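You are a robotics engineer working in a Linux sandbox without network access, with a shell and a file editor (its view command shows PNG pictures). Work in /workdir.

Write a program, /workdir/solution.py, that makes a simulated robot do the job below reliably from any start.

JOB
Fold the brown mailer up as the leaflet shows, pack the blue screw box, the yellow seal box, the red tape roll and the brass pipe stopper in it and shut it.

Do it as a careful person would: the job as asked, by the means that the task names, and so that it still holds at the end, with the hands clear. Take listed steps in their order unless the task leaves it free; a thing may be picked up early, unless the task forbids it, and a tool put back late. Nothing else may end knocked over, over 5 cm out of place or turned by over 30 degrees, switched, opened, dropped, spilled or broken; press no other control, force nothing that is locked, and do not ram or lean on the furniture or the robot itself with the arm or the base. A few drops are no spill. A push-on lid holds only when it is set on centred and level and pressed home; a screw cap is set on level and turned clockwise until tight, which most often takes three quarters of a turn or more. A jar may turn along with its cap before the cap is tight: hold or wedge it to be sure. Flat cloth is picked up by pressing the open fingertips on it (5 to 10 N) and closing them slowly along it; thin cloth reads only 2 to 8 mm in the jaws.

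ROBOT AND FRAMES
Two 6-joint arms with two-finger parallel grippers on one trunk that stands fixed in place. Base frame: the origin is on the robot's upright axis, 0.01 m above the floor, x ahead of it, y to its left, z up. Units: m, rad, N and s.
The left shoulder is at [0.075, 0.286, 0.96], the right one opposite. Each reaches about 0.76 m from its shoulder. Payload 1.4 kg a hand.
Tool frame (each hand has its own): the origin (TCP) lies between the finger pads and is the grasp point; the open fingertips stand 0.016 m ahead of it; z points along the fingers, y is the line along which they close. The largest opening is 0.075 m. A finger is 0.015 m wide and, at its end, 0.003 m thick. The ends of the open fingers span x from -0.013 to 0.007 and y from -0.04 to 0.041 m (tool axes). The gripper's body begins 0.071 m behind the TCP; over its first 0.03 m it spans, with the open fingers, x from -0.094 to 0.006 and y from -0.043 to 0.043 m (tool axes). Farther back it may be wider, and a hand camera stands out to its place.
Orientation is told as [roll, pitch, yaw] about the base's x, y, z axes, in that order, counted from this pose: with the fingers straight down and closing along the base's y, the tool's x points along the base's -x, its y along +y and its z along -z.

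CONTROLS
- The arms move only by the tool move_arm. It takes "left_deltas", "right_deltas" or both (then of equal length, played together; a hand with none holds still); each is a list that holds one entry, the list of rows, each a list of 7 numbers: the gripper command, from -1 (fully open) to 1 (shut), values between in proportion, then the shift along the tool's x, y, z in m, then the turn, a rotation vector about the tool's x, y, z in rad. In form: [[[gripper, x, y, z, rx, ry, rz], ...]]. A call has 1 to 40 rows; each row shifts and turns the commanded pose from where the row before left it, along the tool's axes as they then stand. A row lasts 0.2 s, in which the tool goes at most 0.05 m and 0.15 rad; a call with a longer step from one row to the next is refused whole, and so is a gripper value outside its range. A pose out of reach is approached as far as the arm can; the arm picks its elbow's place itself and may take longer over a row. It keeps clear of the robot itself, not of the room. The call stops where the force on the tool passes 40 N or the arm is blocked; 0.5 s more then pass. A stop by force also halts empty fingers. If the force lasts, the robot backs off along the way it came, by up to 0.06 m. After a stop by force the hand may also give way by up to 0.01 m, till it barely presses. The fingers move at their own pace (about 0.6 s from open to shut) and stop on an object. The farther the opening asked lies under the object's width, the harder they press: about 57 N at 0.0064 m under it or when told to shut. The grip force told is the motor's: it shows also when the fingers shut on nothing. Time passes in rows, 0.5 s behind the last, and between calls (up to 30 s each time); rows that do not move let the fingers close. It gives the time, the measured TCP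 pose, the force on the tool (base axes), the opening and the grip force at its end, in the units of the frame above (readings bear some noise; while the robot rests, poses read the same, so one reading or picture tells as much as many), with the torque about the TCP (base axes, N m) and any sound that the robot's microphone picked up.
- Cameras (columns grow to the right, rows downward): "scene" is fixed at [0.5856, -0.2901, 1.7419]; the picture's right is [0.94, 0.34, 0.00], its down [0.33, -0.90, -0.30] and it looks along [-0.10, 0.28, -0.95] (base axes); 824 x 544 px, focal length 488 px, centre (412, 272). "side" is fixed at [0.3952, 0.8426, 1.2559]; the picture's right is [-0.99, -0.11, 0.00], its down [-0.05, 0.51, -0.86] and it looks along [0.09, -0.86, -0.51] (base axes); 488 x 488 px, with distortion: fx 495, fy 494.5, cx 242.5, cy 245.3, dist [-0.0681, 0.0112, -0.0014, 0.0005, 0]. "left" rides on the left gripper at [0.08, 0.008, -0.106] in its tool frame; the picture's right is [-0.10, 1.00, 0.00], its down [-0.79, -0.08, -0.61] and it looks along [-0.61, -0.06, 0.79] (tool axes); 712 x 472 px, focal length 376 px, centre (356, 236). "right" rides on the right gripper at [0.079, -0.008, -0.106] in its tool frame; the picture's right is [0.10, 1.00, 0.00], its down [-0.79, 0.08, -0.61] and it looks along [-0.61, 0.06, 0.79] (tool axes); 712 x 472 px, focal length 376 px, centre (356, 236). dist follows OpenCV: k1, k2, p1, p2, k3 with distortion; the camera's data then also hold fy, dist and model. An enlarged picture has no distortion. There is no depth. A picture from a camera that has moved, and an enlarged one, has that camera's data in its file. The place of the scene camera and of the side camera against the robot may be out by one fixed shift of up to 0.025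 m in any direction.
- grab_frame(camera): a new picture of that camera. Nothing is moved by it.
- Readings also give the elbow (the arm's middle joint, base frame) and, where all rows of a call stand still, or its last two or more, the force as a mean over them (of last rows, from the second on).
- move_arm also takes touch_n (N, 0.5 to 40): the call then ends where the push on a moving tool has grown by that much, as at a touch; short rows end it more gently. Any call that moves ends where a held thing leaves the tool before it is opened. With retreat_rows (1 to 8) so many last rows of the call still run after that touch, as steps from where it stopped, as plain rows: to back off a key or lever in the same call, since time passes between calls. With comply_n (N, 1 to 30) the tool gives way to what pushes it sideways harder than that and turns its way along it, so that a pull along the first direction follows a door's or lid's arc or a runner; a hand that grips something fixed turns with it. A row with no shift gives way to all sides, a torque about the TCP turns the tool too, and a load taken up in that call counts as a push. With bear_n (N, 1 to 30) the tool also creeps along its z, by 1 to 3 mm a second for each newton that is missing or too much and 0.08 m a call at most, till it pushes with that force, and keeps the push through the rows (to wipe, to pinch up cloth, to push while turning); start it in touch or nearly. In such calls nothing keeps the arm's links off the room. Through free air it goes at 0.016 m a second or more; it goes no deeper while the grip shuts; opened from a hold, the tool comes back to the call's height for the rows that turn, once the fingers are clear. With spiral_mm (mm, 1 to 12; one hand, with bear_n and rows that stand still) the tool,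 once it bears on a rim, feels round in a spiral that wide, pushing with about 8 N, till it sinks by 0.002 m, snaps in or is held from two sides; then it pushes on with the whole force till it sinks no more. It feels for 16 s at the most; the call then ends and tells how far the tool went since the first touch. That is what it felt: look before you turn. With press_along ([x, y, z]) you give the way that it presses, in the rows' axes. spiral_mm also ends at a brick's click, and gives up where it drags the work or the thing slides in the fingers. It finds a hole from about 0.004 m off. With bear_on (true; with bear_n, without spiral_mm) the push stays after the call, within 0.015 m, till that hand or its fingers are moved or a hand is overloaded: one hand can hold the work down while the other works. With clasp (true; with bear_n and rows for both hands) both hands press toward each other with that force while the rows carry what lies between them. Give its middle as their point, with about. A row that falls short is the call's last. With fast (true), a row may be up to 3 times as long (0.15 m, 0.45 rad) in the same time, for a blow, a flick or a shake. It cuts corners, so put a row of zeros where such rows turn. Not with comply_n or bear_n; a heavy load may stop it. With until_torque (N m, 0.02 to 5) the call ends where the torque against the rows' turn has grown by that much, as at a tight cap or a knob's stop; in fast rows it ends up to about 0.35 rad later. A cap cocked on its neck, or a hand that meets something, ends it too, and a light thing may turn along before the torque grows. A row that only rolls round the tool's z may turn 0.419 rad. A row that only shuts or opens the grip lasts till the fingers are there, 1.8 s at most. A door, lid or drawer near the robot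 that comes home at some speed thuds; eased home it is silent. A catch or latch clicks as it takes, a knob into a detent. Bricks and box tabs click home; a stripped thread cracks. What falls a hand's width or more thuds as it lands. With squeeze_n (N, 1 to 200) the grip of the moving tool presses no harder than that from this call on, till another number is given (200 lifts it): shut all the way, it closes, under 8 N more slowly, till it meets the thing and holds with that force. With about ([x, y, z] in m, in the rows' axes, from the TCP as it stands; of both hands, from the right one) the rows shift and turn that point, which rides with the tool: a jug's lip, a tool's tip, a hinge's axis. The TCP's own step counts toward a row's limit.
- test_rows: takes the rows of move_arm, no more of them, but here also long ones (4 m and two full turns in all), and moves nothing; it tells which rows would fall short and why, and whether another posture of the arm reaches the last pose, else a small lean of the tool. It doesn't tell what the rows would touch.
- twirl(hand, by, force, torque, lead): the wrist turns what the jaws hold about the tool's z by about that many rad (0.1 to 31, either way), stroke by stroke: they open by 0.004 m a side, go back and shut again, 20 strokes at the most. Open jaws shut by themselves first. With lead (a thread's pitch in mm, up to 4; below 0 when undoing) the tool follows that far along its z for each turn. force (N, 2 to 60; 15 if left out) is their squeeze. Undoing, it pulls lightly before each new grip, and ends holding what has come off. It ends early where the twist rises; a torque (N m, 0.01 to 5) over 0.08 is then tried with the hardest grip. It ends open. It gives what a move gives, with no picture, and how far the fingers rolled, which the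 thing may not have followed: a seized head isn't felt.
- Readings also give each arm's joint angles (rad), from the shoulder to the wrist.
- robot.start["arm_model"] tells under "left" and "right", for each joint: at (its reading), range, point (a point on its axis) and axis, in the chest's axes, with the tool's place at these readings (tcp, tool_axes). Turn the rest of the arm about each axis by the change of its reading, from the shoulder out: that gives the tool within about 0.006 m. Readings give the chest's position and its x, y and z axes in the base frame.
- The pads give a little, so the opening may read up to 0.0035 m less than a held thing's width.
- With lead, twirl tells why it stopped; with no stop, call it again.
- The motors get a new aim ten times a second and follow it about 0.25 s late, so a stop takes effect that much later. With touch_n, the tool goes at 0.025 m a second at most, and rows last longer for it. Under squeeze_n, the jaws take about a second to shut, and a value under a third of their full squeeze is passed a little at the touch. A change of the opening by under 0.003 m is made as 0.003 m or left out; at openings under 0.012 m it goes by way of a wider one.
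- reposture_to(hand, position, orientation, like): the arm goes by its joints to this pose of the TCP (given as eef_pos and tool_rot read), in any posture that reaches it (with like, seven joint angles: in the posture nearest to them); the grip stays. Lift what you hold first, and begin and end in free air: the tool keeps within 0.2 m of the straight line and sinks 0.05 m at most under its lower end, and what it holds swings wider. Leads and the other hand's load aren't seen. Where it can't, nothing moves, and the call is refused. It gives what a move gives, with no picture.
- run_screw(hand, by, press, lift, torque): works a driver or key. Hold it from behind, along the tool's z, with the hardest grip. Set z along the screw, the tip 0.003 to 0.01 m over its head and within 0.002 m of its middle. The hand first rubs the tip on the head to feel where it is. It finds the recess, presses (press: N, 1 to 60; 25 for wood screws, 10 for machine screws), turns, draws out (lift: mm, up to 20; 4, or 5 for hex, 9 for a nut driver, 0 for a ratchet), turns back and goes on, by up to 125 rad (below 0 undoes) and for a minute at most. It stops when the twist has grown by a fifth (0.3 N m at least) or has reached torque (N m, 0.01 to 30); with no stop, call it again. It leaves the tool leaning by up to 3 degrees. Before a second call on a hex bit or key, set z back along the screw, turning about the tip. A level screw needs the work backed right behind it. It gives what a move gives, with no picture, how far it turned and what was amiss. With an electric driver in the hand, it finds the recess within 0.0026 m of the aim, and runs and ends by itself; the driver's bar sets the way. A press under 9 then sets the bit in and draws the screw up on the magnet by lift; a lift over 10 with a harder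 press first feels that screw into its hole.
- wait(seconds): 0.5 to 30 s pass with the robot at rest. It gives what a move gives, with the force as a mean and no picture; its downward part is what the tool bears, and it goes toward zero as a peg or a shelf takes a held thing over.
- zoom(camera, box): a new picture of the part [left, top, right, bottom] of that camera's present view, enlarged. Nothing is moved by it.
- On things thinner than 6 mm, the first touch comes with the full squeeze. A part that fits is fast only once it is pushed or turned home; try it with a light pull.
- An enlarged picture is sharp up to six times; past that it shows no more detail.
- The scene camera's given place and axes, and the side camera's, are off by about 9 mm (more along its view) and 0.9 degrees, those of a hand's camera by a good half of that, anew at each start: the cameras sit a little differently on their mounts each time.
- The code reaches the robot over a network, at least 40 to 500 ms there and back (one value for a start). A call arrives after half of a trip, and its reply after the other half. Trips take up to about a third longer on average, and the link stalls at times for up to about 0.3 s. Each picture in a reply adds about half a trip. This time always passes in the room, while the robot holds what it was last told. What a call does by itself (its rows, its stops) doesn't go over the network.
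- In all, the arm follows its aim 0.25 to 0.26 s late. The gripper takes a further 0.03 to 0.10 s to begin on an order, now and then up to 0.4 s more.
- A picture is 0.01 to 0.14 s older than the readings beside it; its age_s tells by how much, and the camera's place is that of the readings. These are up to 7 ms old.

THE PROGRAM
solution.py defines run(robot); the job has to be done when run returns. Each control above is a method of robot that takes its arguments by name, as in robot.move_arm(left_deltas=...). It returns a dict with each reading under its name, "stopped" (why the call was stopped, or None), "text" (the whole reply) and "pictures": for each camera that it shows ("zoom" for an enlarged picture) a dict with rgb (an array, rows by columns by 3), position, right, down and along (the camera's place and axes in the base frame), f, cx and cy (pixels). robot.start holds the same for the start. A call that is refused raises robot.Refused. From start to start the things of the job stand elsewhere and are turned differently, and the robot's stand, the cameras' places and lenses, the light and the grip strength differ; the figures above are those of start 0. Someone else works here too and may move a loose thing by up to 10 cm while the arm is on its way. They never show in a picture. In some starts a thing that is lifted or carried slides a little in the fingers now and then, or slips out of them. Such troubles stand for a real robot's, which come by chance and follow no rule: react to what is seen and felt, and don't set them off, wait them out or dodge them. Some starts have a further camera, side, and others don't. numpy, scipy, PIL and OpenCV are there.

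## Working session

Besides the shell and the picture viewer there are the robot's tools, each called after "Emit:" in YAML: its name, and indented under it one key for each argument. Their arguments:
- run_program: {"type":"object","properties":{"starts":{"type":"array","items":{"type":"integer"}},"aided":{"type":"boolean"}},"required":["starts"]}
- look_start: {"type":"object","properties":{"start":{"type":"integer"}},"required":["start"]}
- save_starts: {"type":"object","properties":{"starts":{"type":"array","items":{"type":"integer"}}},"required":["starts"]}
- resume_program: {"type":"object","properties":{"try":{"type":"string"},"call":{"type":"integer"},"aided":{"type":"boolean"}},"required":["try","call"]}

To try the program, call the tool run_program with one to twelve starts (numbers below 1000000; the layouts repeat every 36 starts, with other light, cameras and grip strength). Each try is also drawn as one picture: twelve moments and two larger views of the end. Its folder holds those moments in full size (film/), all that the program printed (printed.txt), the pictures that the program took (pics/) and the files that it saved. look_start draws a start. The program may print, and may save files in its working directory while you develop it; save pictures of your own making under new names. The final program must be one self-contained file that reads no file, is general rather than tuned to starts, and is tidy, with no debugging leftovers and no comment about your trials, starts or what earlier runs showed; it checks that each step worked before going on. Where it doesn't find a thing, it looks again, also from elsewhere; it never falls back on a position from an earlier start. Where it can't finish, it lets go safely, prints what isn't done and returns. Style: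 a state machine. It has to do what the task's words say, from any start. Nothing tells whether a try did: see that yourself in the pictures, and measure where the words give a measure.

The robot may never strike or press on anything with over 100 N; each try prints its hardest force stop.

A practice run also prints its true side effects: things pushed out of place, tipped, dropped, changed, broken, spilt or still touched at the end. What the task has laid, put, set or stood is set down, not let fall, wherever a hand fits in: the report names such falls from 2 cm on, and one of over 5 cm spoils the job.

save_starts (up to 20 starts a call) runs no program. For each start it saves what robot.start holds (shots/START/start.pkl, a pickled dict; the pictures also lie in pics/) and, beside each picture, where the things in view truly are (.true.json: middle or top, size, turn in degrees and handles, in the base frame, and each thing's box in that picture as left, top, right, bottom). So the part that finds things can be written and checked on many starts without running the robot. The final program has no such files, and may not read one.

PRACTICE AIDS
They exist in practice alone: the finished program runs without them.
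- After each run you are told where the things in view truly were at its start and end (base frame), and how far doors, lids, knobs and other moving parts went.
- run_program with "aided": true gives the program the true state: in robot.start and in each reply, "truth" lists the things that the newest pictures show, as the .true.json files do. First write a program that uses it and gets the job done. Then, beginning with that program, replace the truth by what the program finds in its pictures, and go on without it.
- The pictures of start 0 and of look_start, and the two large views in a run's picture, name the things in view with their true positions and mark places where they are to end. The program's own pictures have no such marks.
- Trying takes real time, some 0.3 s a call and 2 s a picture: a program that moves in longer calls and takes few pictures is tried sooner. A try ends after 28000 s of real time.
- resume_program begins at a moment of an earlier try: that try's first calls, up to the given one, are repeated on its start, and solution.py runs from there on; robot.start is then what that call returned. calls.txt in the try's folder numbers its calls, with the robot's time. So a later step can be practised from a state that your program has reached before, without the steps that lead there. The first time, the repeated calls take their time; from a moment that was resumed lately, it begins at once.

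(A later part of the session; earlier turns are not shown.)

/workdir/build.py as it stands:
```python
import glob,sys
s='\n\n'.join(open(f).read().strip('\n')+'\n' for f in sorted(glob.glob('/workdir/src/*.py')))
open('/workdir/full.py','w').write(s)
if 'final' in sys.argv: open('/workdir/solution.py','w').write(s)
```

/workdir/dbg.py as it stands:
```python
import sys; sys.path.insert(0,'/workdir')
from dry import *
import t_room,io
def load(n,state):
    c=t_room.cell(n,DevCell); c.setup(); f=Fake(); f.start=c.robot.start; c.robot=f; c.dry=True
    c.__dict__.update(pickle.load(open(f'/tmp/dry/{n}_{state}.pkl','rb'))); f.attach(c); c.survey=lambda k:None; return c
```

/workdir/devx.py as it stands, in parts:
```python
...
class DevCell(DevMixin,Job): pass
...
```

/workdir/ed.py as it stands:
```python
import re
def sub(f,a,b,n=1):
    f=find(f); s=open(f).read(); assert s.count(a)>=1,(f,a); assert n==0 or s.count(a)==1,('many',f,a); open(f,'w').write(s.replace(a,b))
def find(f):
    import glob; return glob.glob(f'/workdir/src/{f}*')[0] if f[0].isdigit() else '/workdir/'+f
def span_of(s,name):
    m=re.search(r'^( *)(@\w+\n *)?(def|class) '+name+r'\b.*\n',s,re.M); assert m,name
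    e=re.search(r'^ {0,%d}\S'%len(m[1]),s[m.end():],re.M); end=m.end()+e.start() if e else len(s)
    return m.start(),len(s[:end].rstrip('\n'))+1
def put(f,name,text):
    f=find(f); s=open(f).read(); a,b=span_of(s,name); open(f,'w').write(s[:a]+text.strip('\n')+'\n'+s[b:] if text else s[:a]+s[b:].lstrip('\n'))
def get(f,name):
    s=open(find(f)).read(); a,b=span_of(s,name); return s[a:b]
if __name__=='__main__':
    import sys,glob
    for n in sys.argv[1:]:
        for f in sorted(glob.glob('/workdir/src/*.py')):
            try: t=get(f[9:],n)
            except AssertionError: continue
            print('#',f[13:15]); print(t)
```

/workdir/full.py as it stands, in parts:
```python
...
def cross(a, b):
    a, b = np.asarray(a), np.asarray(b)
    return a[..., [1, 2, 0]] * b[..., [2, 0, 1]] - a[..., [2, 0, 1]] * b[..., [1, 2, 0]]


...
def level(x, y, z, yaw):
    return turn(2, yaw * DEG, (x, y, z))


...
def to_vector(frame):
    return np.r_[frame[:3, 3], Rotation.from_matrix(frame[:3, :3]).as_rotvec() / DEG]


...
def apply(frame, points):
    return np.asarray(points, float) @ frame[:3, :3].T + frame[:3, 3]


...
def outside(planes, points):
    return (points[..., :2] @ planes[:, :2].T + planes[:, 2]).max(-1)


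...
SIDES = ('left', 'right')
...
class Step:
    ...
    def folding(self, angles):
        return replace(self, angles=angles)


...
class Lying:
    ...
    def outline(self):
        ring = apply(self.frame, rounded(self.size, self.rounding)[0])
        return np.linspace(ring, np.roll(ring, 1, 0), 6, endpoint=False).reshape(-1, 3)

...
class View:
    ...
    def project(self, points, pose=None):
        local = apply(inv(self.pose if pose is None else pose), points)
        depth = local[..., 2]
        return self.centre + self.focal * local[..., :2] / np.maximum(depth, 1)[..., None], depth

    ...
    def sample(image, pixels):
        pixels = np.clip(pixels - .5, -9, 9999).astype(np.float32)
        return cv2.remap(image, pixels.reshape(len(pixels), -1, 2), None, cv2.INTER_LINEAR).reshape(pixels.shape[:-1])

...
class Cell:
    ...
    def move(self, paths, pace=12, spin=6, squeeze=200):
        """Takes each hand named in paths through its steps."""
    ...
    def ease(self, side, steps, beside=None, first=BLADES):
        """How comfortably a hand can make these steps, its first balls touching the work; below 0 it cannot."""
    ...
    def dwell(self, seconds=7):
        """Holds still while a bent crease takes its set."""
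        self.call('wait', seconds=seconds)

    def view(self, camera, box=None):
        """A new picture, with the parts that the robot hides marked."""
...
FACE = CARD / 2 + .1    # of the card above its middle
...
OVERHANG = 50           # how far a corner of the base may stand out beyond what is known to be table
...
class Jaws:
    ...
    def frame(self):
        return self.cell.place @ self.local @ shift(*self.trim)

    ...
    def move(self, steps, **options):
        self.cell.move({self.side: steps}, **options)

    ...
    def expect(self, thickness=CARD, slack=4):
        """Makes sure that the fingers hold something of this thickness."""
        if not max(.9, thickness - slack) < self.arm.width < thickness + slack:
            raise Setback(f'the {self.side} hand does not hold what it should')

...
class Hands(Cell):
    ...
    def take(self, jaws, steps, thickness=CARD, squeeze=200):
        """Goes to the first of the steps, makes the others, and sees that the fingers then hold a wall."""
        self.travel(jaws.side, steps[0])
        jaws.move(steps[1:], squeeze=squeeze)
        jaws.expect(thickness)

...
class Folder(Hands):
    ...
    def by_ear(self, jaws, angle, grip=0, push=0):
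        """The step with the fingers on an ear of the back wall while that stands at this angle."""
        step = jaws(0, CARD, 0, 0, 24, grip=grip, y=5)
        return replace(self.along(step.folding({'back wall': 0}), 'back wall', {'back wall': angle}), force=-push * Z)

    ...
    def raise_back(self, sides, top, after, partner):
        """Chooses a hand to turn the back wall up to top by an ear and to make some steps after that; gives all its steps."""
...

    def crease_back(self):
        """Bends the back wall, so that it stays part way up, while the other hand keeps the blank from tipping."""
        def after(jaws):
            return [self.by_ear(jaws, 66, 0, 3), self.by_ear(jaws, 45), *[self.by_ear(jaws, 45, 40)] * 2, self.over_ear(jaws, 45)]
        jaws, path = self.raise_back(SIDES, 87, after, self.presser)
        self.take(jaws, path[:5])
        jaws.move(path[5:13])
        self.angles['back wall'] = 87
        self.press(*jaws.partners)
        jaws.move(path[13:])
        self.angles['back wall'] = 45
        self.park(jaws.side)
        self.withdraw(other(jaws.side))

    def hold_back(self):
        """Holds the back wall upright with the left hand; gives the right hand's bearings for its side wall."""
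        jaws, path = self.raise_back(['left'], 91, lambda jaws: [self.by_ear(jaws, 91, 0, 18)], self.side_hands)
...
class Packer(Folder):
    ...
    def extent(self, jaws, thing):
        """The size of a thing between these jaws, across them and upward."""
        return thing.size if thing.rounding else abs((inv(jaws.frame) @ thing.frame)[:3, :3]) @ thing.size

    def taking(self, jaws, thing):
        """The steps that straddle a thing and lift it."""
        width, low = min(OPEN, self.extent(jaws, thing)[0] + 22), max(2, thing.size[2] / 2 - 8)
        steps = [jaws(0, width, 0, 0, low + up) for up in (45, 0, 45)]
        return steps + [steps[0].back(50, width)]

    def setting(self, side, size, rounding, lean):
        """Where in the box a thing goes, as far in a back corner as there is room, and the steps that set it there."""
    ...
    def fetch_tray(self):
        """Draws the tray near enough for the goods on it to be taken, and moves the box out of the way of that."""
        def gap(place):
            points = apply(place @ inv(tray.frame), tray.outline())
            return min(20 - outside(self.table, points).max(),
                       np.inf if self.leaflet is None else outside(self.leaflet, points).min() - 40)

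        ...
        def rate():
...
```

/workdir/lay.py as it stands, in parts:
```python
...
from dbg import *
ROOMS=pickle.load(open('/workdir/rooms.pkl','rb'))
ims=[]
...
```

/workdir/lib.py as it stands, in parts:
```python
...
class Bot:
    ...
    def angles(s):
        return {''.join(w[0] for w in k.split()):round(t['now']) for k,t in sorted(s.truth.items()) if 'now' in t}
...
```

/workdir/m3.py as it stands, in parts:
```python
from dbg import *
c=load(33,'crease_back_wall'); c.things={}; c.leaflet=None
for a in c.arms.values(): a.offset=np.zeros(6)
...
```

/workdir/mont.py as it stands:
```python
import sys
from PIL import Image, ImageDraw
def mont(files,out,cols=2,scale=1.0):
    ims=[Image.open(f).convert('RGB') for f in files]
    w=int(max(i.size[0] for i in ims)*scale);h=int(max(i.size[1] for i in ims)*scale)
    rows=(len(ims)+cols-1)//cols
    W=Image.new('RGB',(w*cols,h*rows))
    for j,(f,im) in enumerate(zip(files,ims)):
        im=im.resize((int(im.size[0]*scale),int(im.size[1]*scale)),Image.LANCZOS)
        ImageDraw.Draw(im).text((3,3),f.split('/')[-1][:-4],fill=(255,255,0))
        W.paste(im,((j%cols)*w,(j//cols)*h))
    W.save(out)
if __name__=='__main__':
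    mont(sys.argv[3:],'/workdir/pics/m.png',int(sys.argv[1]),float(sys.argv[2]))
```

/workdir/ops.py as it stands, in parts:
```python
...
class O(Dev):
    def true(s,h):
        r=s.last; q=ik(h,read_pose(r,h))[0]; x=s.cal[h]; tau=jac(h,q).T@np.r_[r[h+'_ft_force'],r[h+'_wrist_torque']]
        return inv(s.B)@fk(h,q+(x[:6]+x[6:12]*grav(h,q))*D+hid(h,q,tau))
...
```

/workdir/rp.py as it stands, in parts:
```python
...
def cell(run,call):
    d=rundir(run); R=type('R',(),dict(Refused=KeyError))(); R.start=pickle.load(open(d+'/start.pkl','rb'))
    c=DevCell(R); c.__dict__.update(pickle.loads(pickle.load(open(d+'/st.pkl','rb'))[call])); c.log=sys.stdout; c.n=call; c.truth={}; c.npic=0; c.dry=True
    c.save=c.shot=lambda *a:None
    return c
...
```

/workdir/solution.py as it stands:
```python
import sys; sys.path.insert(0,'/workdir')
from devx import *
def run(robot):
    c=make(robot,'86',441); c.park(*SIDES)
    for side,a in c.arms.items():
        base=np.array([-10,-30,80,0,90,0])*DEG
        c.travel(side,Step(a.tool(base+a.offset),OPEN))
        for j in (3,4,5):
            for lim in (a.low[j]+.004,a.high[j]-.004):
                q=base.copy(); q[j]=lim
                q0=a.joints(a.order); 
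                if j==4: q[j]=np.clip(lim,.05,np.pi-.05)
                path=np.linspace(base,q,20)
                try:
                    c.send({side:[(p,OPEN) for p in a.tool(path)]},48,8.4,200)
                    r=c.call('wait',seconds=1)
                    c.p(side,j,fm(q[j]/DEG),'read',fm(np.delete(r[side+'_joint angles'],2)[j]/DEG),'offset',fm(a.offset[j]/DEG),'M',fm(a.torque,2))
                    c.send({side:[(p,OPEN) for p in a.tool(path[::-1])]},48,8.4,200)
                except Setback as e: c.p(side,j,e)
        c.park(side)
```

View /workdir/pics/m.png

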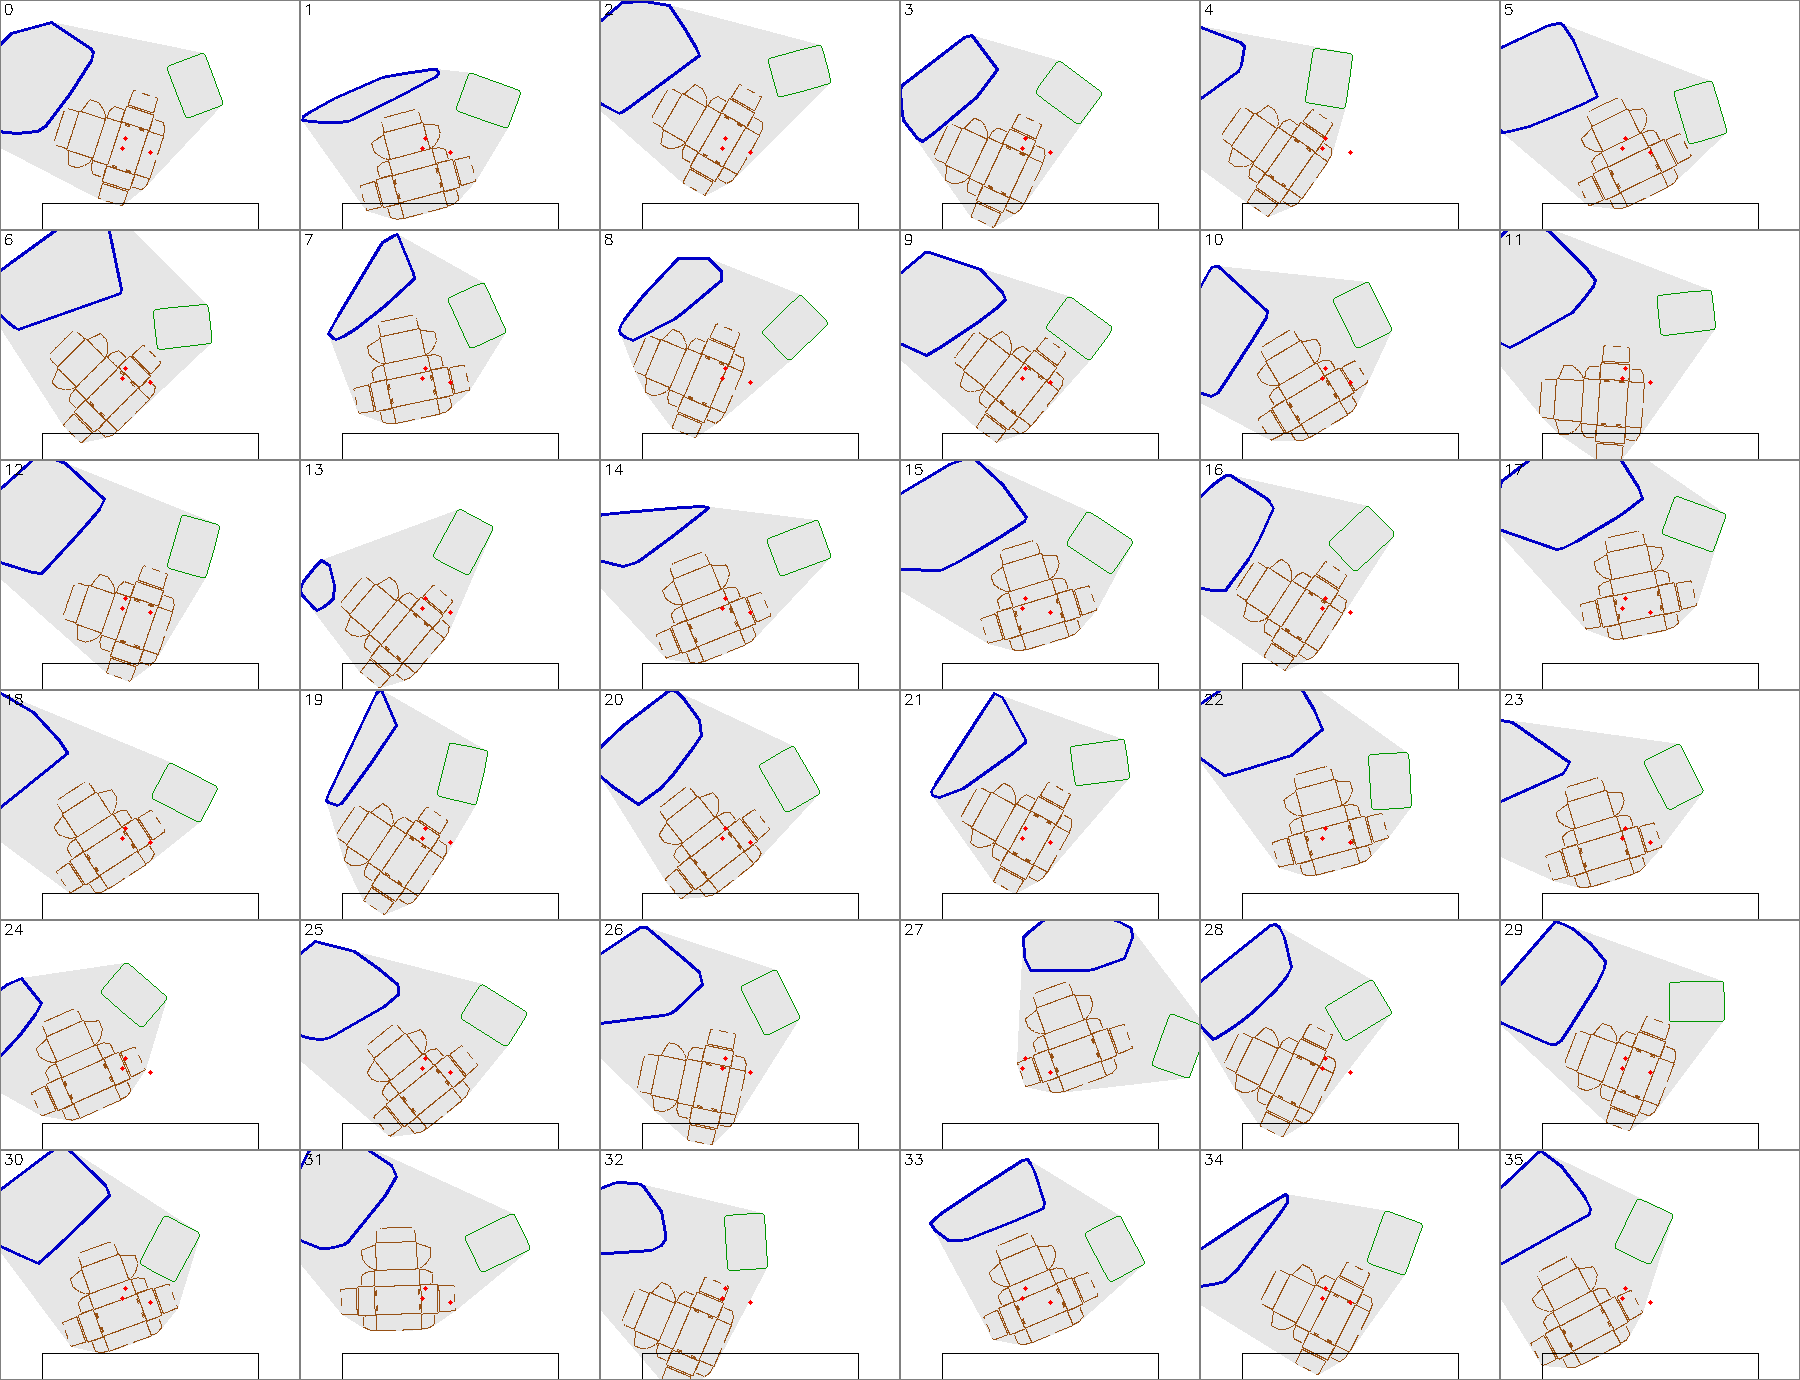

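```bash
cd /workdir && python3 ed.py find_leaflet; python3 mont.py 2 1.0 shots/1/pics/000_scene.png shots/5/pics/000_scene.png shots/9/pics/000_scene.png shots/10/pics/000_scene.png
```

```text
# 40
def find_leaflet(view, place):
    """Points on the table around the largest printed area with brown drawings that is not the blank, or None."""
    pixels = np.stack(np.meshgrid(*map(np.arange, view.size)), -1) + .5
    ground = view.on_plane(pixels, place[2, 3])
    known = (panel_at(apply(inv(place), ground)) >= 0) | (view.fresh > .2) | (view.seen < .5)
    ink = (cv2.morphologyEx(view.light, cv2.MORPH_BLACKHAT, disc(7)) > .12) > cv2.dilate(np.uint8(known), disc(25))
    printed = cv2.morphologyEx(cv2.morphologyEx(np.uint8(ink), cv2.MORPH_CLOSE, disc(35)), cv2.MORPH_OPEN, disc(21))
    drawn = ((view.card > .6) & (view.light > np.median(view.light) - .8)
             & (cv2.morphologyEx(view.light, cv2.MORPH_BLACKHAT, np.ones((41, 41))) > .3))
    labels = ndimage.label(printed)[0]
    counts = np.bincount(labels[drawn], minlength=2)[1:]
    return ground[labels == counts.argmax() + 1] if counts.max() > 400 else None
```

View /workdir/pics/m.png

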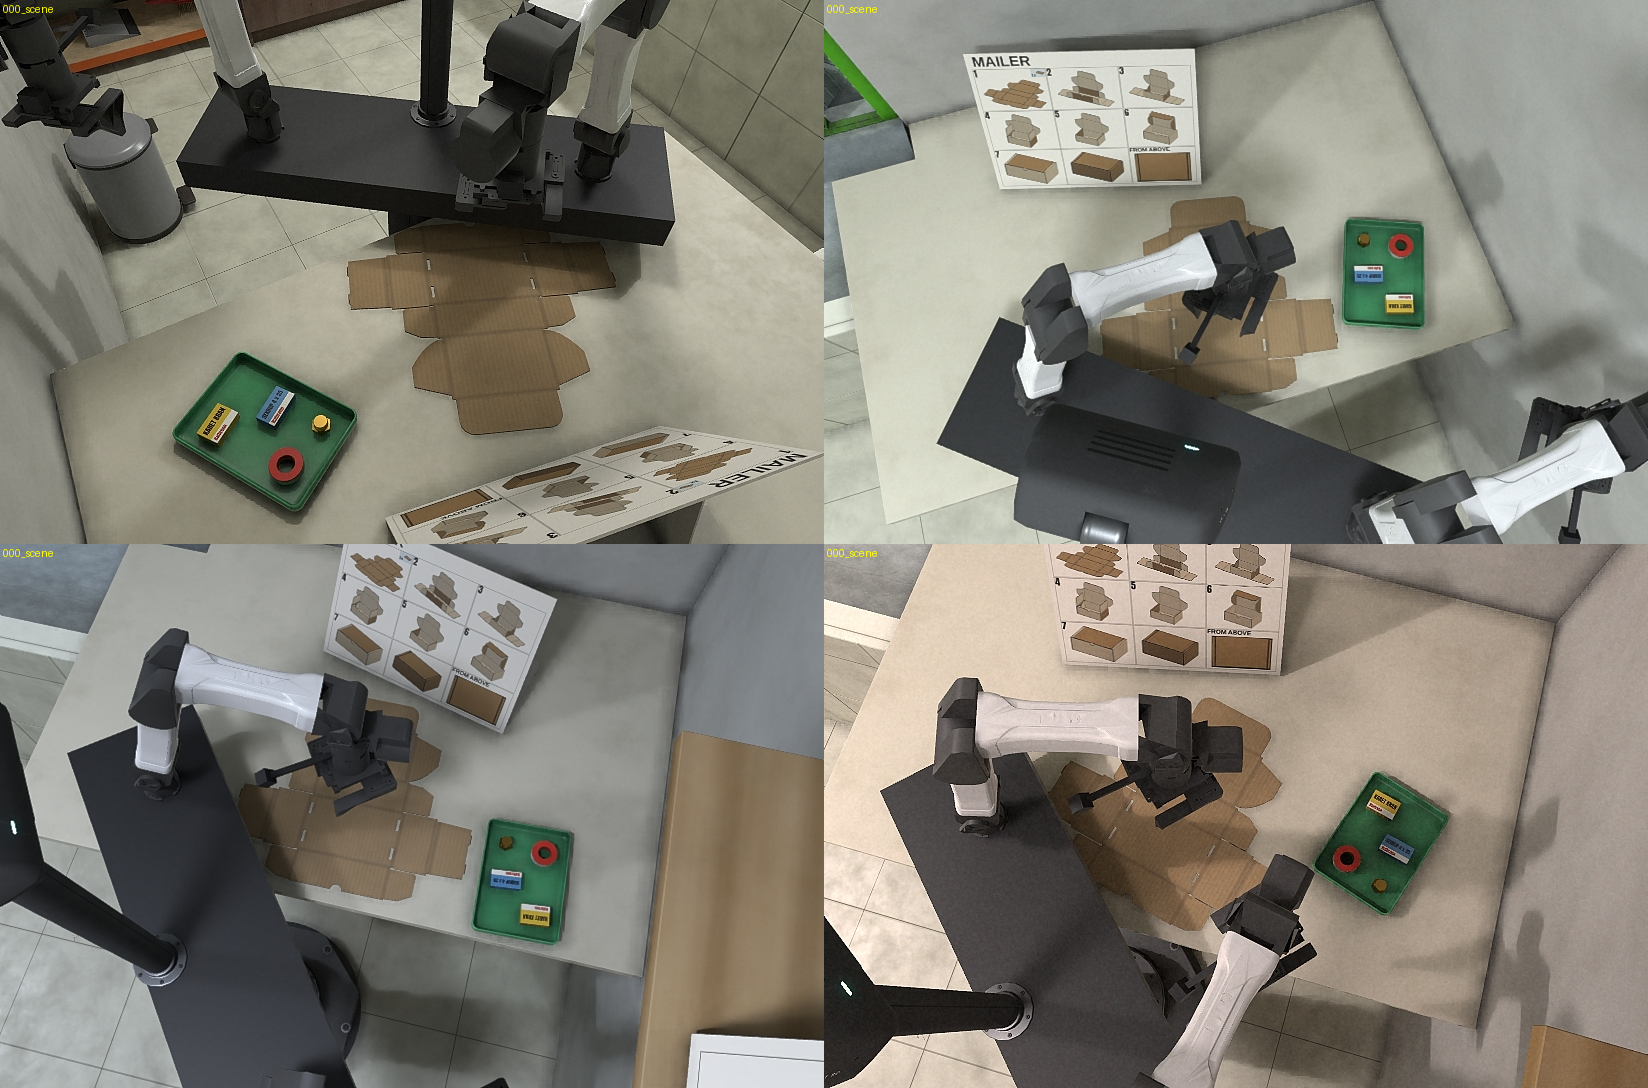

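```bash
cd /workdir && python3 - <<'E'
from ed import *
put('70','crease_back','''
    def crease_back(self):
        """Bends the back wall, so that it stays part way up; the open fingers then calm the base, or the lid tips it."""
        def after(jaws):
            return [self.by_ear(jaws, 66, 0, 3), self.by_ear(jaws, 44), *[self.by_ear(jaws, 44, 40)] * 2,
                    *(replace(jaws, pitch=15)(0, 44, 0, 0, z, (0, -push), y=y).folding({'back wall': 45})
                      for y, z, push in ((-25, 38, 0), (-52, 30, 0), (-64, 14, 0), *[(-64, FACE, 8)] * 8, (-64, 10, 0),
                                         (-64, 85, 0)))]
        jaws, path = self.raise_back(SIDES, 87, after, None)
        self.take(jaws, path[:5])
        jaws.move(path[5:13])
        self.dwell()
        jaws.expect()
        jaws.move(path[13:], pace=8)
        self.angles['back wall'] = 45
''')
E
python3 ed.py crease_back | head -3; python3 build.py; OMP_NUM_THREADS=1 python3 maps.py crease_back_wall turn_front_ears "range(255,466,30)" "range(10,231,30)" "range(-80,5,12)" 4
```

```text
# 70
    def crease_back(self):
        """Bends the back wall, so that it stays part way up; the open fingers then calm the base, or the lid tips it."""
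rows x [255, 285, 315, 345, 375, 405, 435, 465] | groups yaw [-80, -68, -56, -44, -32, -20, -8, 4] | cols y [10, 40, 70, 100, 130, 160, 190, 220]
raise_back None
   ........ ........ ........ 35544332 ..024669 .....136 .......1 ........
   ........ ........ ..121110 34566666 .1246676 ....0366 .......3 ........
   ........ ........ ........ .2444331 13456776 ...02567 ......14 ........
   ........ ........ ........ ........ .2345542 ..024566 .....025 ........
   ........ ........ ........ 22100... .2444321 ..034477 .....145 .......0
   ........ ........ ........ 76665431 24669766 ....2569 ....0244 .......1
   ........ ........ ........ 554320.. 46676765 ...24677 ......14 .......1
   ........ ........ ........ ........ 56776530 ..146677 ......26 ........
```

```bash
cd /workdir && cat > m4.py <<'E'
from dbg import *
n=int(sys.argv[1]); c=load(n,'bring_tray')
print(to_vector(c.place), to_vector(c.things[TRAY].frame))
op=DevCell.picker; oh=DevCell.tray_hand
def pk(c,name):
    j=op(c,name); th=c.things[name]; c.handled=name
    st=c.setting(j.side,c.extent(j,th),th.rounding,j.pitch)
    if j.ease<TIGHT: print('  ',name[:5],fm(th.frame[:2,3],0),j.side,j.pitch,f'{j.ease:.2f}',why(c,j.side,c.taking(j,th))[:52],'|',why(c,j.side,st[2])[:55],fm(st[1],0))
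    c.handled=None; return j
def th(c,g):
    r=oh(c,g); print('   tray',fm(g[:2,3],0),f'{r[0].ease:.2f}',r[0].side,r[0].pitch,why(c,r[0].side,r[1])[:60]); return r
DevCell.picker=pk; DevCell.tray_hand=th; DevCell.bring=lambda *a:False
try: c.fetch_tray()
except Setback as e: print(e)
E
for n in 20 0 11; do python3 m4.py $n; done
```

```text
[425. 100. 760.   0.   0. -84.] [ 622.7 -159.1  758.6    0.     0.   -59.7]
there is no place for the tray within reach
[425. 100. 742.   0.   0. -78.] [ 637.3 -181.   740.6    0.     0.   -69.5]
there is no place for the tray within reach
[425. 100. 757.   0.   0. -84.] [ 649.6 -145.   755.6    0.     0.     6.5]
there is no place for the tray within reach
```

```bash
cd /workdir && cat >> m4.py <<'E'
def br(c,rate,least):
    p=c.place
    g=rate.__closure__[rate.__code__.co_freevars.index('goal')].cell_contents; print('goal',fm(g[:2,3],0))
    for x,y,yaw in ((405,120,-90),(385,100,-90),(385,140,-84)):
        c.place=level(x,y,c.height,yaw); print(' box',x,y,yaw,f'{rate():.2f}')
    c.place=p; return False
DevCell.bring=br
try: c.fetch_tray()
except Setback as e: print(e)
E
for n in 20; do python3 m4.py $n | head -50; done
```

```text
[425. 100. 760.   0.   0. -84.] [ 622.7 -159.1  758.6    0.     0.   -59.7]
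there is no place for the tray within reach
goal 483 -39
 box 405 120 -90 -0.60
 box 385 100 -90 -0.67
 box 385 140 -84 -0.34
goal 523 41
 box 405 120 -90 -0.63
 box 385 100 -90 -0.49
 box 385 140 -84 -0.55
goal 423 21
 box 405 120 -90 -0.89
 box 385 100 -90 -0.89
 box 385 140 -84 -0.84
goal 563 121
 box 405 120 -90 -0.34
 box 385 100 -90 -0.19
 box 385 140 -84 -0.20
goal 463 121
 box 405 120 -90 -0.89
 box 385 100 -90 -0.89
 box 385 140 -84 -0.89
there is no place for the tray within reach
```

```bash
cd /workdir && cat t_room.py | head -30; python3 ed.py fence outside; python3 - <<'E'
import json
t=json.load(open('/workdir/shots/4/pics/000_scene.true.json')); print([x['name'] for x in (t if isinstance(t,list) else t['things'])][-12:])
E
sed -n 1,62p src/40_vision.py
```

```text
import sys,pickle,json,lib
from full import *
from model import sheet
class R:
    def __init__(s,n): s.start=pickle.load(open(f'/workdir/shots/{n}/start.pkl','rb'))
    def grab_frame(s,camera): return s.start
def truth(n):
    T={}
    for c in ('scene','left','right'): T.update({t['name']:t for t in json.load(open(f'/workdir/shots/{n}/pics/000_{c}.true.json'))['things']})
    return T
def cell(n,K=Hands):
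    c=K(R(n)); t=truth(n)['brown mailer']; c.place=level(*np.array(t['centre'])*1000,t['yaw']); c.height=c.place[2,3]; return c
def largest(mask):
    labels,n=ndimage.label(mask); return labels==np.bincount(labels.ravel(),minlength=2)[1:].argmax()+1
def disc(n): return cv2.getStructuringElement(cv2.MORPH_ELLIPSE,(n,n))
def leaflet(v,place):
    grid=np.stack(np.meshgrid(*map(np.arange,v.size)),-1)+.5
    ground=v.on_plane(grid,place[2,3])
    own=(panel_at(apply(inv(place),ground))>=0)|(v.fresh>.2)|(v.seen<.5)
    ink=cv2.morphologyEx(v.light,cv2.MORPH_BLACKHAT,disc(7))>.12
    brown=(v.card>.6)&(cv2.morphologyEx(v.light,cv2.MORPH_BLACKHAT,np.ones((41,41)))>.3)
    free=~cv2.dilate(own.astype(np.uint8),disc(25)).astype(bool)
    m=cv2.morphologyEx((ink&free).astype(np.uint8),cv2.MORPH_CLOSE,disc(35))
    m=cv2.morphologyEx(m,cv2.MORPH_OPEN,disc(21))
    labels,n=ndimage.label(m)
    sc=np.bincount(labels.ravel(),(brown&(v.light>np.median(v.light)-.8)).ravel(),minlength=2)[1:]
    return m,labels==sc.argmax()+1,np.sort(sc)[::-1][:2]
if __name__=='__main__':
    ims=[];S=eval(sys.argv[1])
    for s in S:
# 10
def fence(points):
    """The half planes that bound the convex hull of these points in x and y."""
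    return ConvexHull(points[:, :2], qhull_options='QJ').equations

# 10
def outside(planes, points):
    return (points[..., :2] @ planes[:, :2].T + planes[:, 2]).max(-1)

['red tape roll', 'brass pipe stopper', 'brown mailer back wall', 'brown mailer left back ear', 'brown mailer left outer wall', 'brown mailer lid', 'brown mailer right back ear', 'brown mailer front wall', 'brown mailer left lid wing', 'brown mailer left wall top', 'brown mailer right outer wall', 'brown mailer left front ear']
# ---------------------------------------------------------------- pictures

BROWN = .34     # log(red / blue) of the card beyond that of grey things


def camera_pose(picture):
    return axes(np.array(picture['position']) * 1000, picture['right'], picture['along'])


def disc(size):
    return cv2.getStructuringElement(cv2.MORPH_ELLIPSE, (size, size))


class View:
    """A picture with its camera and its colour features; tints counts the colours in that camera's earlier ones."""

    def __init__(self, picture, pose, tints=0):
        self.pose, self.rgb = pose, np.asarray(picture['rgb'])
        self.focal = np.array([picture['f'], picture.get('fy') or picture['f']])
        self.centre = np.array([picture['cx'], picture['cy']])
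        self.size = np.array(self.rgb.shape[1::-1])
        if picture.get('dist') is not None:
            lens = np.r_[np.c_[np.diag(self.focal), self.centre - .5], [Z]]
            self.rgb = cv2.undistort(self.rgb, lens, np.array(picture['dist'], float))
        red, green, blue = np.moveaxis(cv2.GaussianBlur(self.rgb.astype(np.float32), (0, 0), .7) + 3, -1, 0)
        self.light = np.log((red + green + blue) / 3)
        warm, fresh = np.log(red / blue), np.log(green / np.sqrt(red * blue))
        self.fresh = fresh - np.median(fresh[abs(fresh) < .15])
        self.tints = tints + np.histogram(warm[(green > 60) & (red < 250) & (abs(self.fresh) < .1)], 100, (-.2, .8))[0]
        counts = ndimage.gaussian_filter1d(self.tints * 1., 2) + 1
        grey = -.195 + .01 * np.argmax(np.sqrt(counts[:50]) + np.sqrt(counts[34:84]))
        self.warm = warm - np.float32(grey)
        likely = (abs(self.fresh) < .1) & (self.warm < 2 * BROWN)
        self.card = np.clip(self.warm / BROWN, 0, 1) * likely
        self.brown = red - np.float32(np.exp(grey)) * blue
        self.seen = np.ones(red.shape, np.float32)

    def project(self, points, pose=None):
        local = apply(inv(self.pose if pose is None else pose), points)
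        depth = local[..., 2]
        return self.centre + self.focal * local[..., :2] / np.maximum(depth, 1)[..., None], depth

    def rays(self, pixels):
        flat = (np.asarray(pixels, float) - self.centre) / self.focal
        return np.concatenate([flat, np.ones(flat.shape[:-1] + (1,))], -1) @ self.pose[:3, :3].T

    def on_plane(self, pixels, height):
        rays = self.rays(pixels)
        return self.pose[:3, 3] + rays * ((height - self.pose[2, 3]) / np.minimum(rays[..., 2:], -1e-3))

    @staticmethod
    def sample(image, pixels):
        pixels = np.clip(pixels - .5, -9, 9999).astype(np.float32)
        return cv2.remap(image, pixels.reshape(len(pixels), -1, 2), None, cv2.INTER_LINEAR).reshape(pixels.shape[:-1])

    def coloured(self, hues):
        hue = (np.arctan2(self.fresh, self.warm) / DEG - hues[0]) % 360
        mask = ((hue < hues[1] - hues[0]) & (np.hypot(self.fresh, self.warm - .15) > .5)).astype(np.uint8)
        return cv2.morphologyEx(cv2.morphologyEx(mask, cv2.MORPH_OPEN, disc(3)), cv2.MORPH_CLOSE, disc(5))

    def hide_balls(self, centres, radii):
        for pixel, depth, radius in zip(*self.project(centres), radii):
```

```bash
cd /workdir && cat > t_edge.py <<'E'
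from dbg import *
ROOMS=pickle.load(open('/workdir/rooms.pkl','rb'))
def find_edge(view, points, height):
    """The plainest straight line that passes between these points on the table and the robot."""
    best=(0,None); middle=points.mean(0)*[1,1,0]+height*Z
    gx,gy=(cv2.Sobel(view.light,-1,*k)/8 for k in ((1,0),(0,1)))
    strong=np.hypot(gx,gy)
    ahead=np.arctan2(-middle[1],-middle[0])/DEG
    for angle in ahead+np.arange(-75,75,.5):
        out=np.array([cos(angle),sin(angle),0]); far=dot(points-middle,out).max()+np.arange(0,150,2.)
        line=middle+far[:,None,None]*out+np.arange(-700,701,12.)[:,None]*cross(Z,out)
        px=view.project(line)[0]; a,b=(view.sample(view.light,view.project(line+k*out)[0]) for k in (-4,4))
        seen=view.sample(view.seen,px)>.99
        score=abs((np.clip((a-b)/.08,-1,1)*seen).sum(1))
        k=score.argmax()
        if score[k]>best[0]: best=(score[k],np.r_[out[:2],-dot(middle,out)-far[k]],seen[k].sum(),2*k)
    return best
if __name__=='__main__':
  ims=[];E={}
  for n in range(36):
    c=t_room.cell(n,Job); tray,leaf,pts=ROOMS[n]; v=c.view('scene')
    own=np.r_[apply(c.place,EDGE_POINT),tray.outline()]
    sc,e,ns,k=find_edge(v,own,c.height); E[n]=e
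    r,q=np.meshgrid(np.arange(230),np.arange(300),indexing='ij'); G=np.stack([(215-r)*4.,(150-q)*4.,0*r+c.height],-1)
    px=v.project(G)[0].astype(np.float32); im=cv2.remap(v.rgb[...,::-1].copy(),px-.5,None,1)
    d=outside(e[None],G); im[(abs(d)<2)&((r+q)%12<4)]=(0,0,255)
    P=lambda p:np.c_[150-np.atleast_2d(p)[:,1]/4,215-np.atleast_2d(p)[:,0]/4].astype(np.int32)
    cv2.polylines(im,[P(apply(level(370,0,0,-100),np.array([(93,57,0),(-93,57,0),(-93,-57,0),(93,-57,0.)])))],True,(255,0,0))
    cv2.putText(im,f'{n} {sc:.0f}/{ns} {k} {-outside(e[None],np.array([370,0.])):.0f}',(3,14),0,.5,(0,255,255),2); ims.append(im)
  cv2.imwrite('/workdir/pics/m.png',np.vstack([np.hstack(ims[i:i+6]) for i in range(0,36,6)])); pickle.dump(E,open('/workdir/edges.pkl','wb'))
E
python3 t_edge.py
```

```text
(no output)
```

View /workdir/pics/m.png

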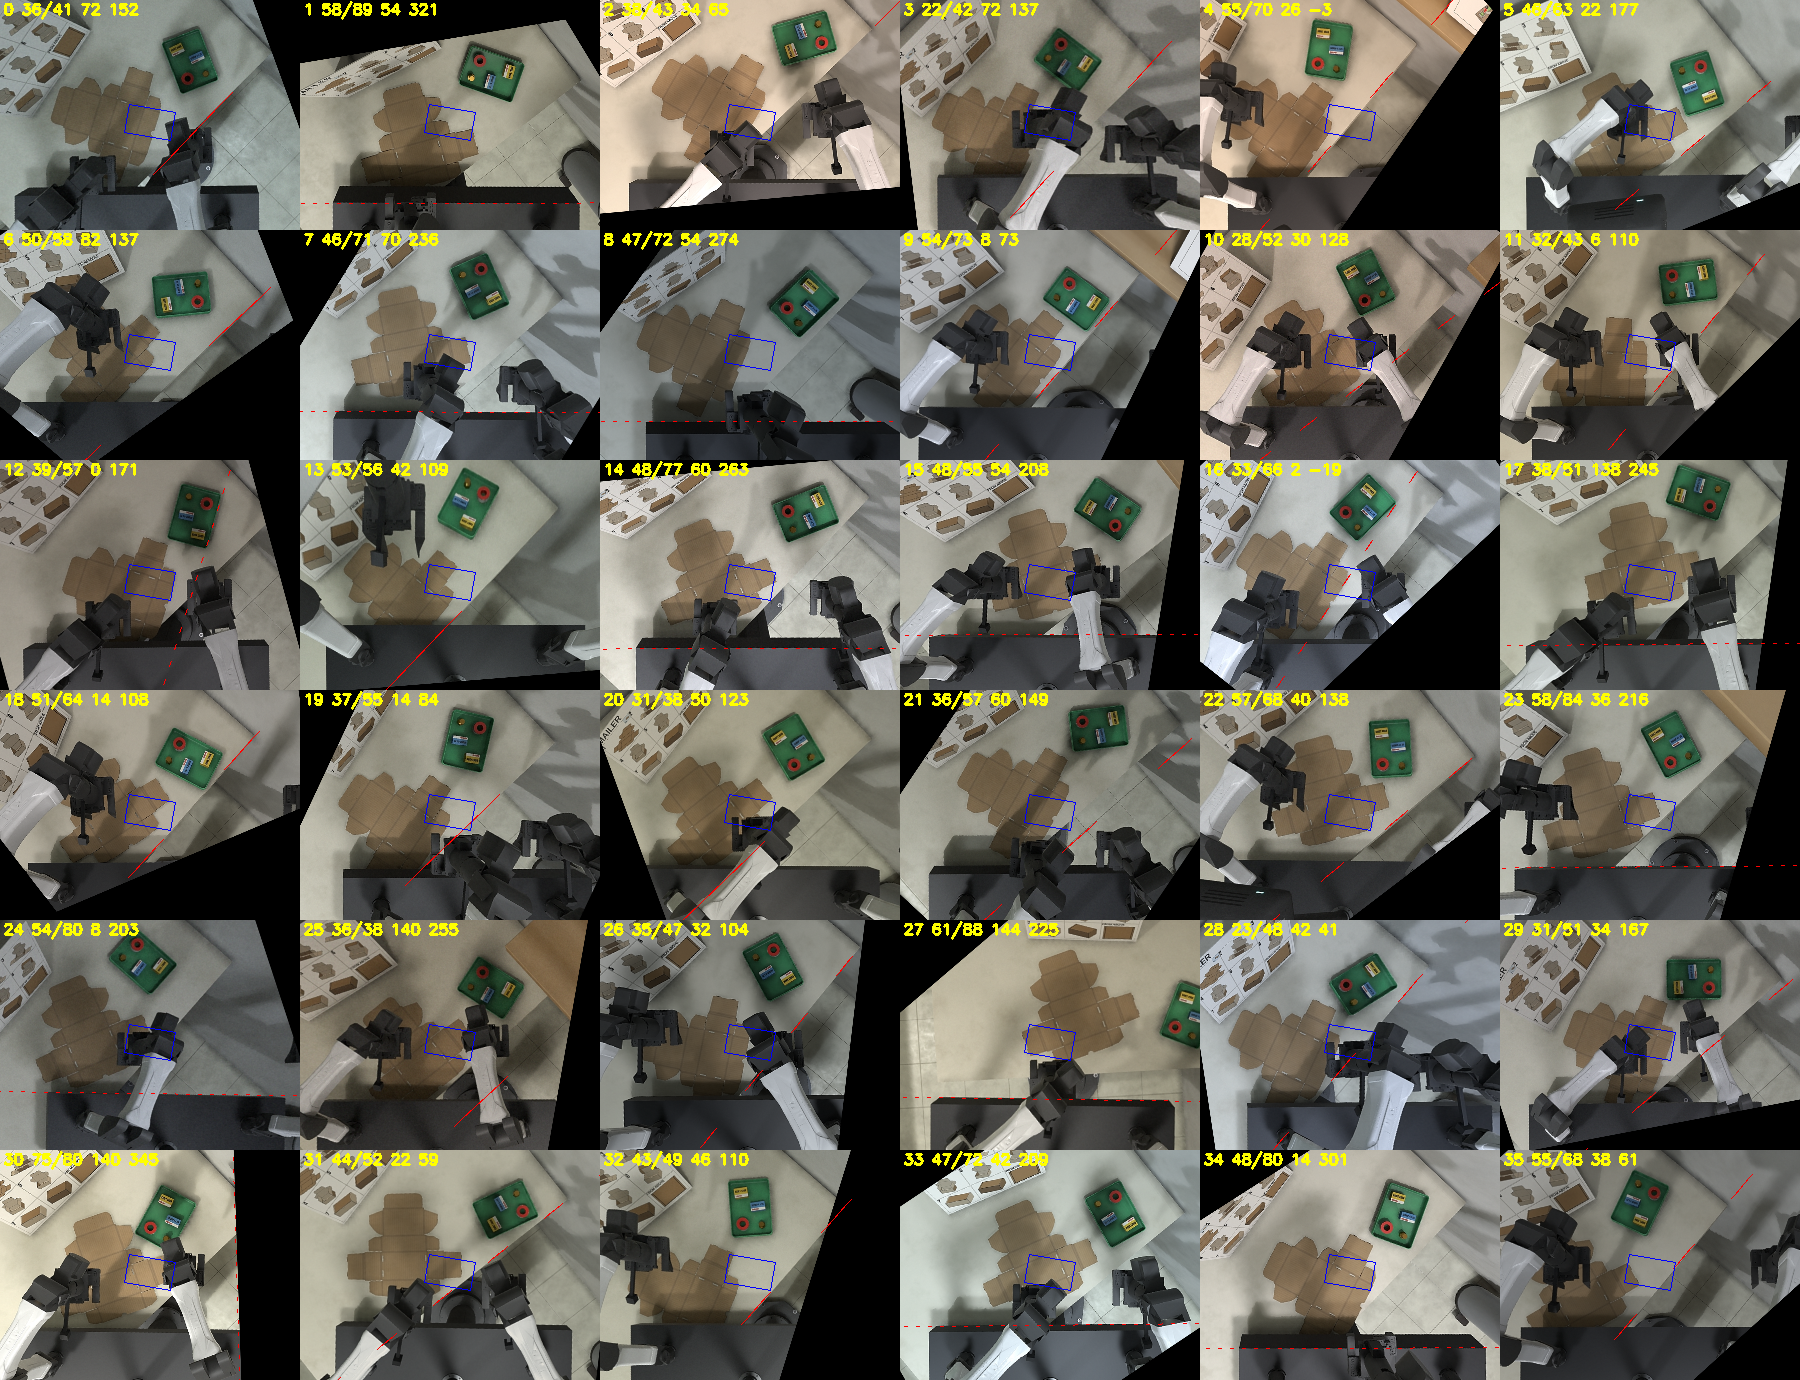

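```bash
cd /workdir; python3 - <<'E'
from ed import *
sub('80',"min(20 - outside(self.table, points).max(),","min(OVERHANG - 5 - outside(self.table, points).max(),")
E
python3 build.py; (OMP_NUM_THREADS=1 python3 plan36.py "range(36)" > /tmp/p36.txt 2>&1 &) ; sleep 570; sed -E "s/\[.*'(\w+)', '\w+', '\w+', '\w+'\]/\1/; s/( \w+:False,[0-9.]+)+/ X/g" /tmp/p36.txt | cut -c1-230
```

```text
0: ok 134s cb:385,90,-50 cbw:365,70,-44 tfe:425,100,-84 llw:425,100,-78 bt:385,100,-96 T517,-121,ri T637,-181,ri frw:400,0,-90 sb:370,-20,-94
1: FAIL stand_front_wall/bend: the hands do not reach the work 83s cb:285,70,-44 le:285,50,-74 le:285,70,-44 sbe:285,50,-74 X
2: ok 65s cb:385,110,-50 cbw:405,110,-44 tfe:425,100,-84 bt:385,140,-78 T536,-99,ri pg:365,100,-90 T696,-199,ri frw:420,0,-90 sb:370,40,-94
3: FAIL bring_tray/['fetch_tray']: there is no place for the tray within reach 63s cb:365,90,-50 le:345,110,-50 sfw:385,70,-62 cbw:305,90,-44 tfe:405,100,-84 X
4: FAIL shut_box/fold_wing: the hands do not reach the work 138s cb:325,150,-44 le:345,190,-50 sfw:325,150,-8 cbw:345,250,-26 tfe:385,140,-84 bt:325,180,-114 T526,103,ri pg:345,300,-78 pg:365,300,-48 pg:345,380,-114 T666,83,l frw:
5: FAIL crease_back_wall/raise_back: the hands do not reach the work 68s cb:305,50,-56 le:285,50,-68 le:285,70,-38 sfw:345,70,-8 X
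6: ok 60s cb:325,150,-50 le:345,170,-56 sfw:385,150,-32 tfe:385,200,-84 tfe:405,100,-84 T573,-151,ri pg:385,100,-90 T593,-131,ri frw:400,0,-90 sb:370,20,-94
7: FAIL bring_tray/['fetch_tray']: there is no place for the tray within reach 41s cb:345,110,-50 sfw:365,110,-32 tfe:405,120,-90 X
8: ok 154s cb:365,110,-50 sfw:405,90,-14 cbw:325,110,-44 tfe:405,100,-84 lrw:425,120,-84 T549,-180,ri pg:385,100,-90 T589,-180,ri frw:400,0,-90 ft:420,0,-90 sb:370,20,-82 X
9: ok 115s cb:345,110,-50 sfw:365,110,-14 cbw:325,70,-44 tfe:405,120,-84 bt:385,140,-90 T507,-97,ri pg:385,100,-90 T587,-117,ri frw:400,0,-90 sb:330,40,-82 X
10: FAIL bring_tray/['fetch_tray']: there is no place for the tray within reach 87s cb:345,70,-56 sfw:385,130,-74 cbw:305,130,-56 tfe:405,100,-84 X
11: ok 43s cb:365,110,-50 tfe:425,100,-84 bt:385,140,-78 T530,-105,ri pg:365,100,-90 T650,-145,ri frw:400,0,-90 sb:370,0,-100
12: ok 34s cb:365,110,-50 tfe:425,100,-84 T513,-155,ri pg:385,100,-90 T633,-175,ri frw:400,0,-90 sb:370,0,-100
```

```bash
cd /workdir && cat > m5.py <<'E'
from dbg import *
c=load(12,'pack_goods'); c.things={}; c.leaflet=None; c.packed={}
for a in c.arms.values(): a.offset=np.zeros(6)
xs,ys,yaws=range(295,476,30),range(-20,261,40),(-110,-90,-70,-50)
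def run(side,show=False):
    c.packed={}; e=[]
    for n in GOODS:
        k=KINDS[n]; p,_,st=c.setting(side,np.array(k.size,float)[[1,0,2]],k.rounding,30); c.packed[n]=p; e.append(c.ease(side,st))
        if show: print('   ',n[:5],fm(p.frame[:2,3],0),why(c,side,st)[:50])
    return min(e)
for side in SIDES:
    print(side,list(ys),yaws)
    for x in xs:
        row=''
        for yaw in yaws:
            for y in ys:
                c.place=level(x,y,c.height,yaw); v=run(side); row+='.' if v<0 else str(min(9,int(v/.03)))
            row+=' '
        print(x,row)
for p in ((425,100,-84),(325,180,-80)):
    c.place=level(*p[:2],c.height,p[2]); print(p); run('right',1)
E
python3 m5.py;  sed -E "s/\[.*'(\w+)', '\w+', '\w+', '\w+'\]/\1/; s/( \w+:False,[0-9.]+)+/ X/g" /tmp/p36.txt | cut -c1-230 | tail -n +14
```

```text
left [-20, 20, 60, 100, 140, 180, 220, 260] (-110, -90, -70, -50)
295 ........ ........ ........ ........ 
325 ........ ........ ........ ........ 
355 ........ ........ 22222... 56666663 
385 ........ ........ 9999.... 69999991 
415 ........ ........ 9994.... 5899999. 
445 ........ ........ 9980.... 2799999. 
475 ........ ........ 794..... .489996. 
right [-20, 20, 60, 100, 140, 180, 220, 260] (-110, -90, -70, -50)
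295 ........ ........ ........ ........ 
325 ........ ........ ........ ........ 
355 5555.... ..33.... ........ ........ 
385 999..... ..05.... ........ ........ 
415 997..... ...0.... ........ ........ 
445 99...... ........ ........ ........ 
475 92...... ........ ........ ........ 
(425, 100, -84)
    blue  -44 23 lee 0.61(J1s@1o) trunk 84 oth 84 card 6:l/21@1 q 4
    yello 42 25 lee 0.81(J1s@1o) trunk 92 oth 92 card 6:l/22@3 q 4
    red t 0 -22 lee 0.15(J1s@1o) trunk 76 oth 76 card -7:tf/56@3 q
    brass -47 -29 lee -0.01(J1s@1o) trunk 71 oth 71 card 1:tf/56@2 q
(325, 180, -80)
    blue  -44 23 lee 0.39(J1s@1o) trunk -1 oth -1 card 6:l/21@2 q 5
    yello 42 25 lee 0.64(J1s@1o) trunk 11 oth 11 card 6:l/21@2 q 4
    red t 0 -22 lee -0.27(J1s@1o) trunk -8 oth -8 card 3:tf/56@3 q
    brass -47 -29 lee -0.27(J1s@1o) trunk -19 oth -19 card 6:fw/18@3
13: FAIL bring_tray/['fetch_tray']: there is no place for the tray within reach 53s cb:345,130,-50 sfw:385,170,-62 cbw:325,110,-44 tfe:405,100,-84 X
```

```bash
cd /workdir && pkill -f plan36; sed -i 's/^xs,ys,yaws=.*/xs,ys,yaws=range(295,476,30),range(-20,341,40),(-155,-140,-125,-110,-100,-60,-45,-30,-15)/' m5.py && python3 m5.py | head -16; OMP_NUM_THREADS=1 python3 - <<'E'
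import shutil
for s in ('fold_right_wing','shut_box'): shutil.copy(f'/tmp/dry/12_{s}.pkl',f'/tmp/dry/33_{s}.pkl')
E
OMP_NUM_THREADS=1 python3 maps.py fold_right_wing seat_lid "range(290,441,30)" "range(-30,181,30)" "range(-122,-65,8)" 2
```

```text
left [-20, 20, 60, 100, 140, 180, 220, 260, 300, 340] (-155, -140, -125, -110, -100, -60, -45, -30, -15)
295 ......2334 .......... .......... .......... .......... .......... .......... ....000000 ......0577 
325 ......4999 ........44 .......... .......... .......... .......... 11111111.. ...1466666 ......2799 
355 ......7999 ........89 .......... .......... .......... 444444.... 27777777.. ..13699999 .....04999 
385 ......9999 ........79 .......... .......... .......... 999997.... 27999999.. ..26999999 .....26999 
415 ......9999 ........69 .......... .......... .......... 899993.... 17999999.. ..26999999 ....148999 
445 .....09999 ........59 .......... .......... .......... 699990.... .5999997.. ..15999999 ....158999 
475 .....29999 ........59 .......... .......... .......... 18996..... .3799996.. ...4899999 .....37999 
right [-20, 20, 60, 100, 140, 180, 220, 260, 300, 340] (-155, -140, -125, -110, -100, -60, -45, -30, -15)
295 .......... .......... .......... .......... .......... .......... .......... .......... .......... 
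325 .......... 2......... 111....... .......... .......... .......... .......... .......... .......... 
355 .......... 3......... 664....... 5555...... 4444...... .......... .......... .......... .......... 
385 .......... 3......... 994....... 999....... 6995...... .......... .......... .......... .......... 
415 .......... 3......... 99........ 997....... 189....... .......... .......... .......... .......... 
445 .......... 2......... 93........ 99........ .33....... .......... .......... .......... .......... 
475 .......... .......... 7......... 92........ .......... .......... .......... .......... .......... 
Still running in the background as job /tmp/bash_jobs.1000/ce50dbf99506 (pid 13927).
```

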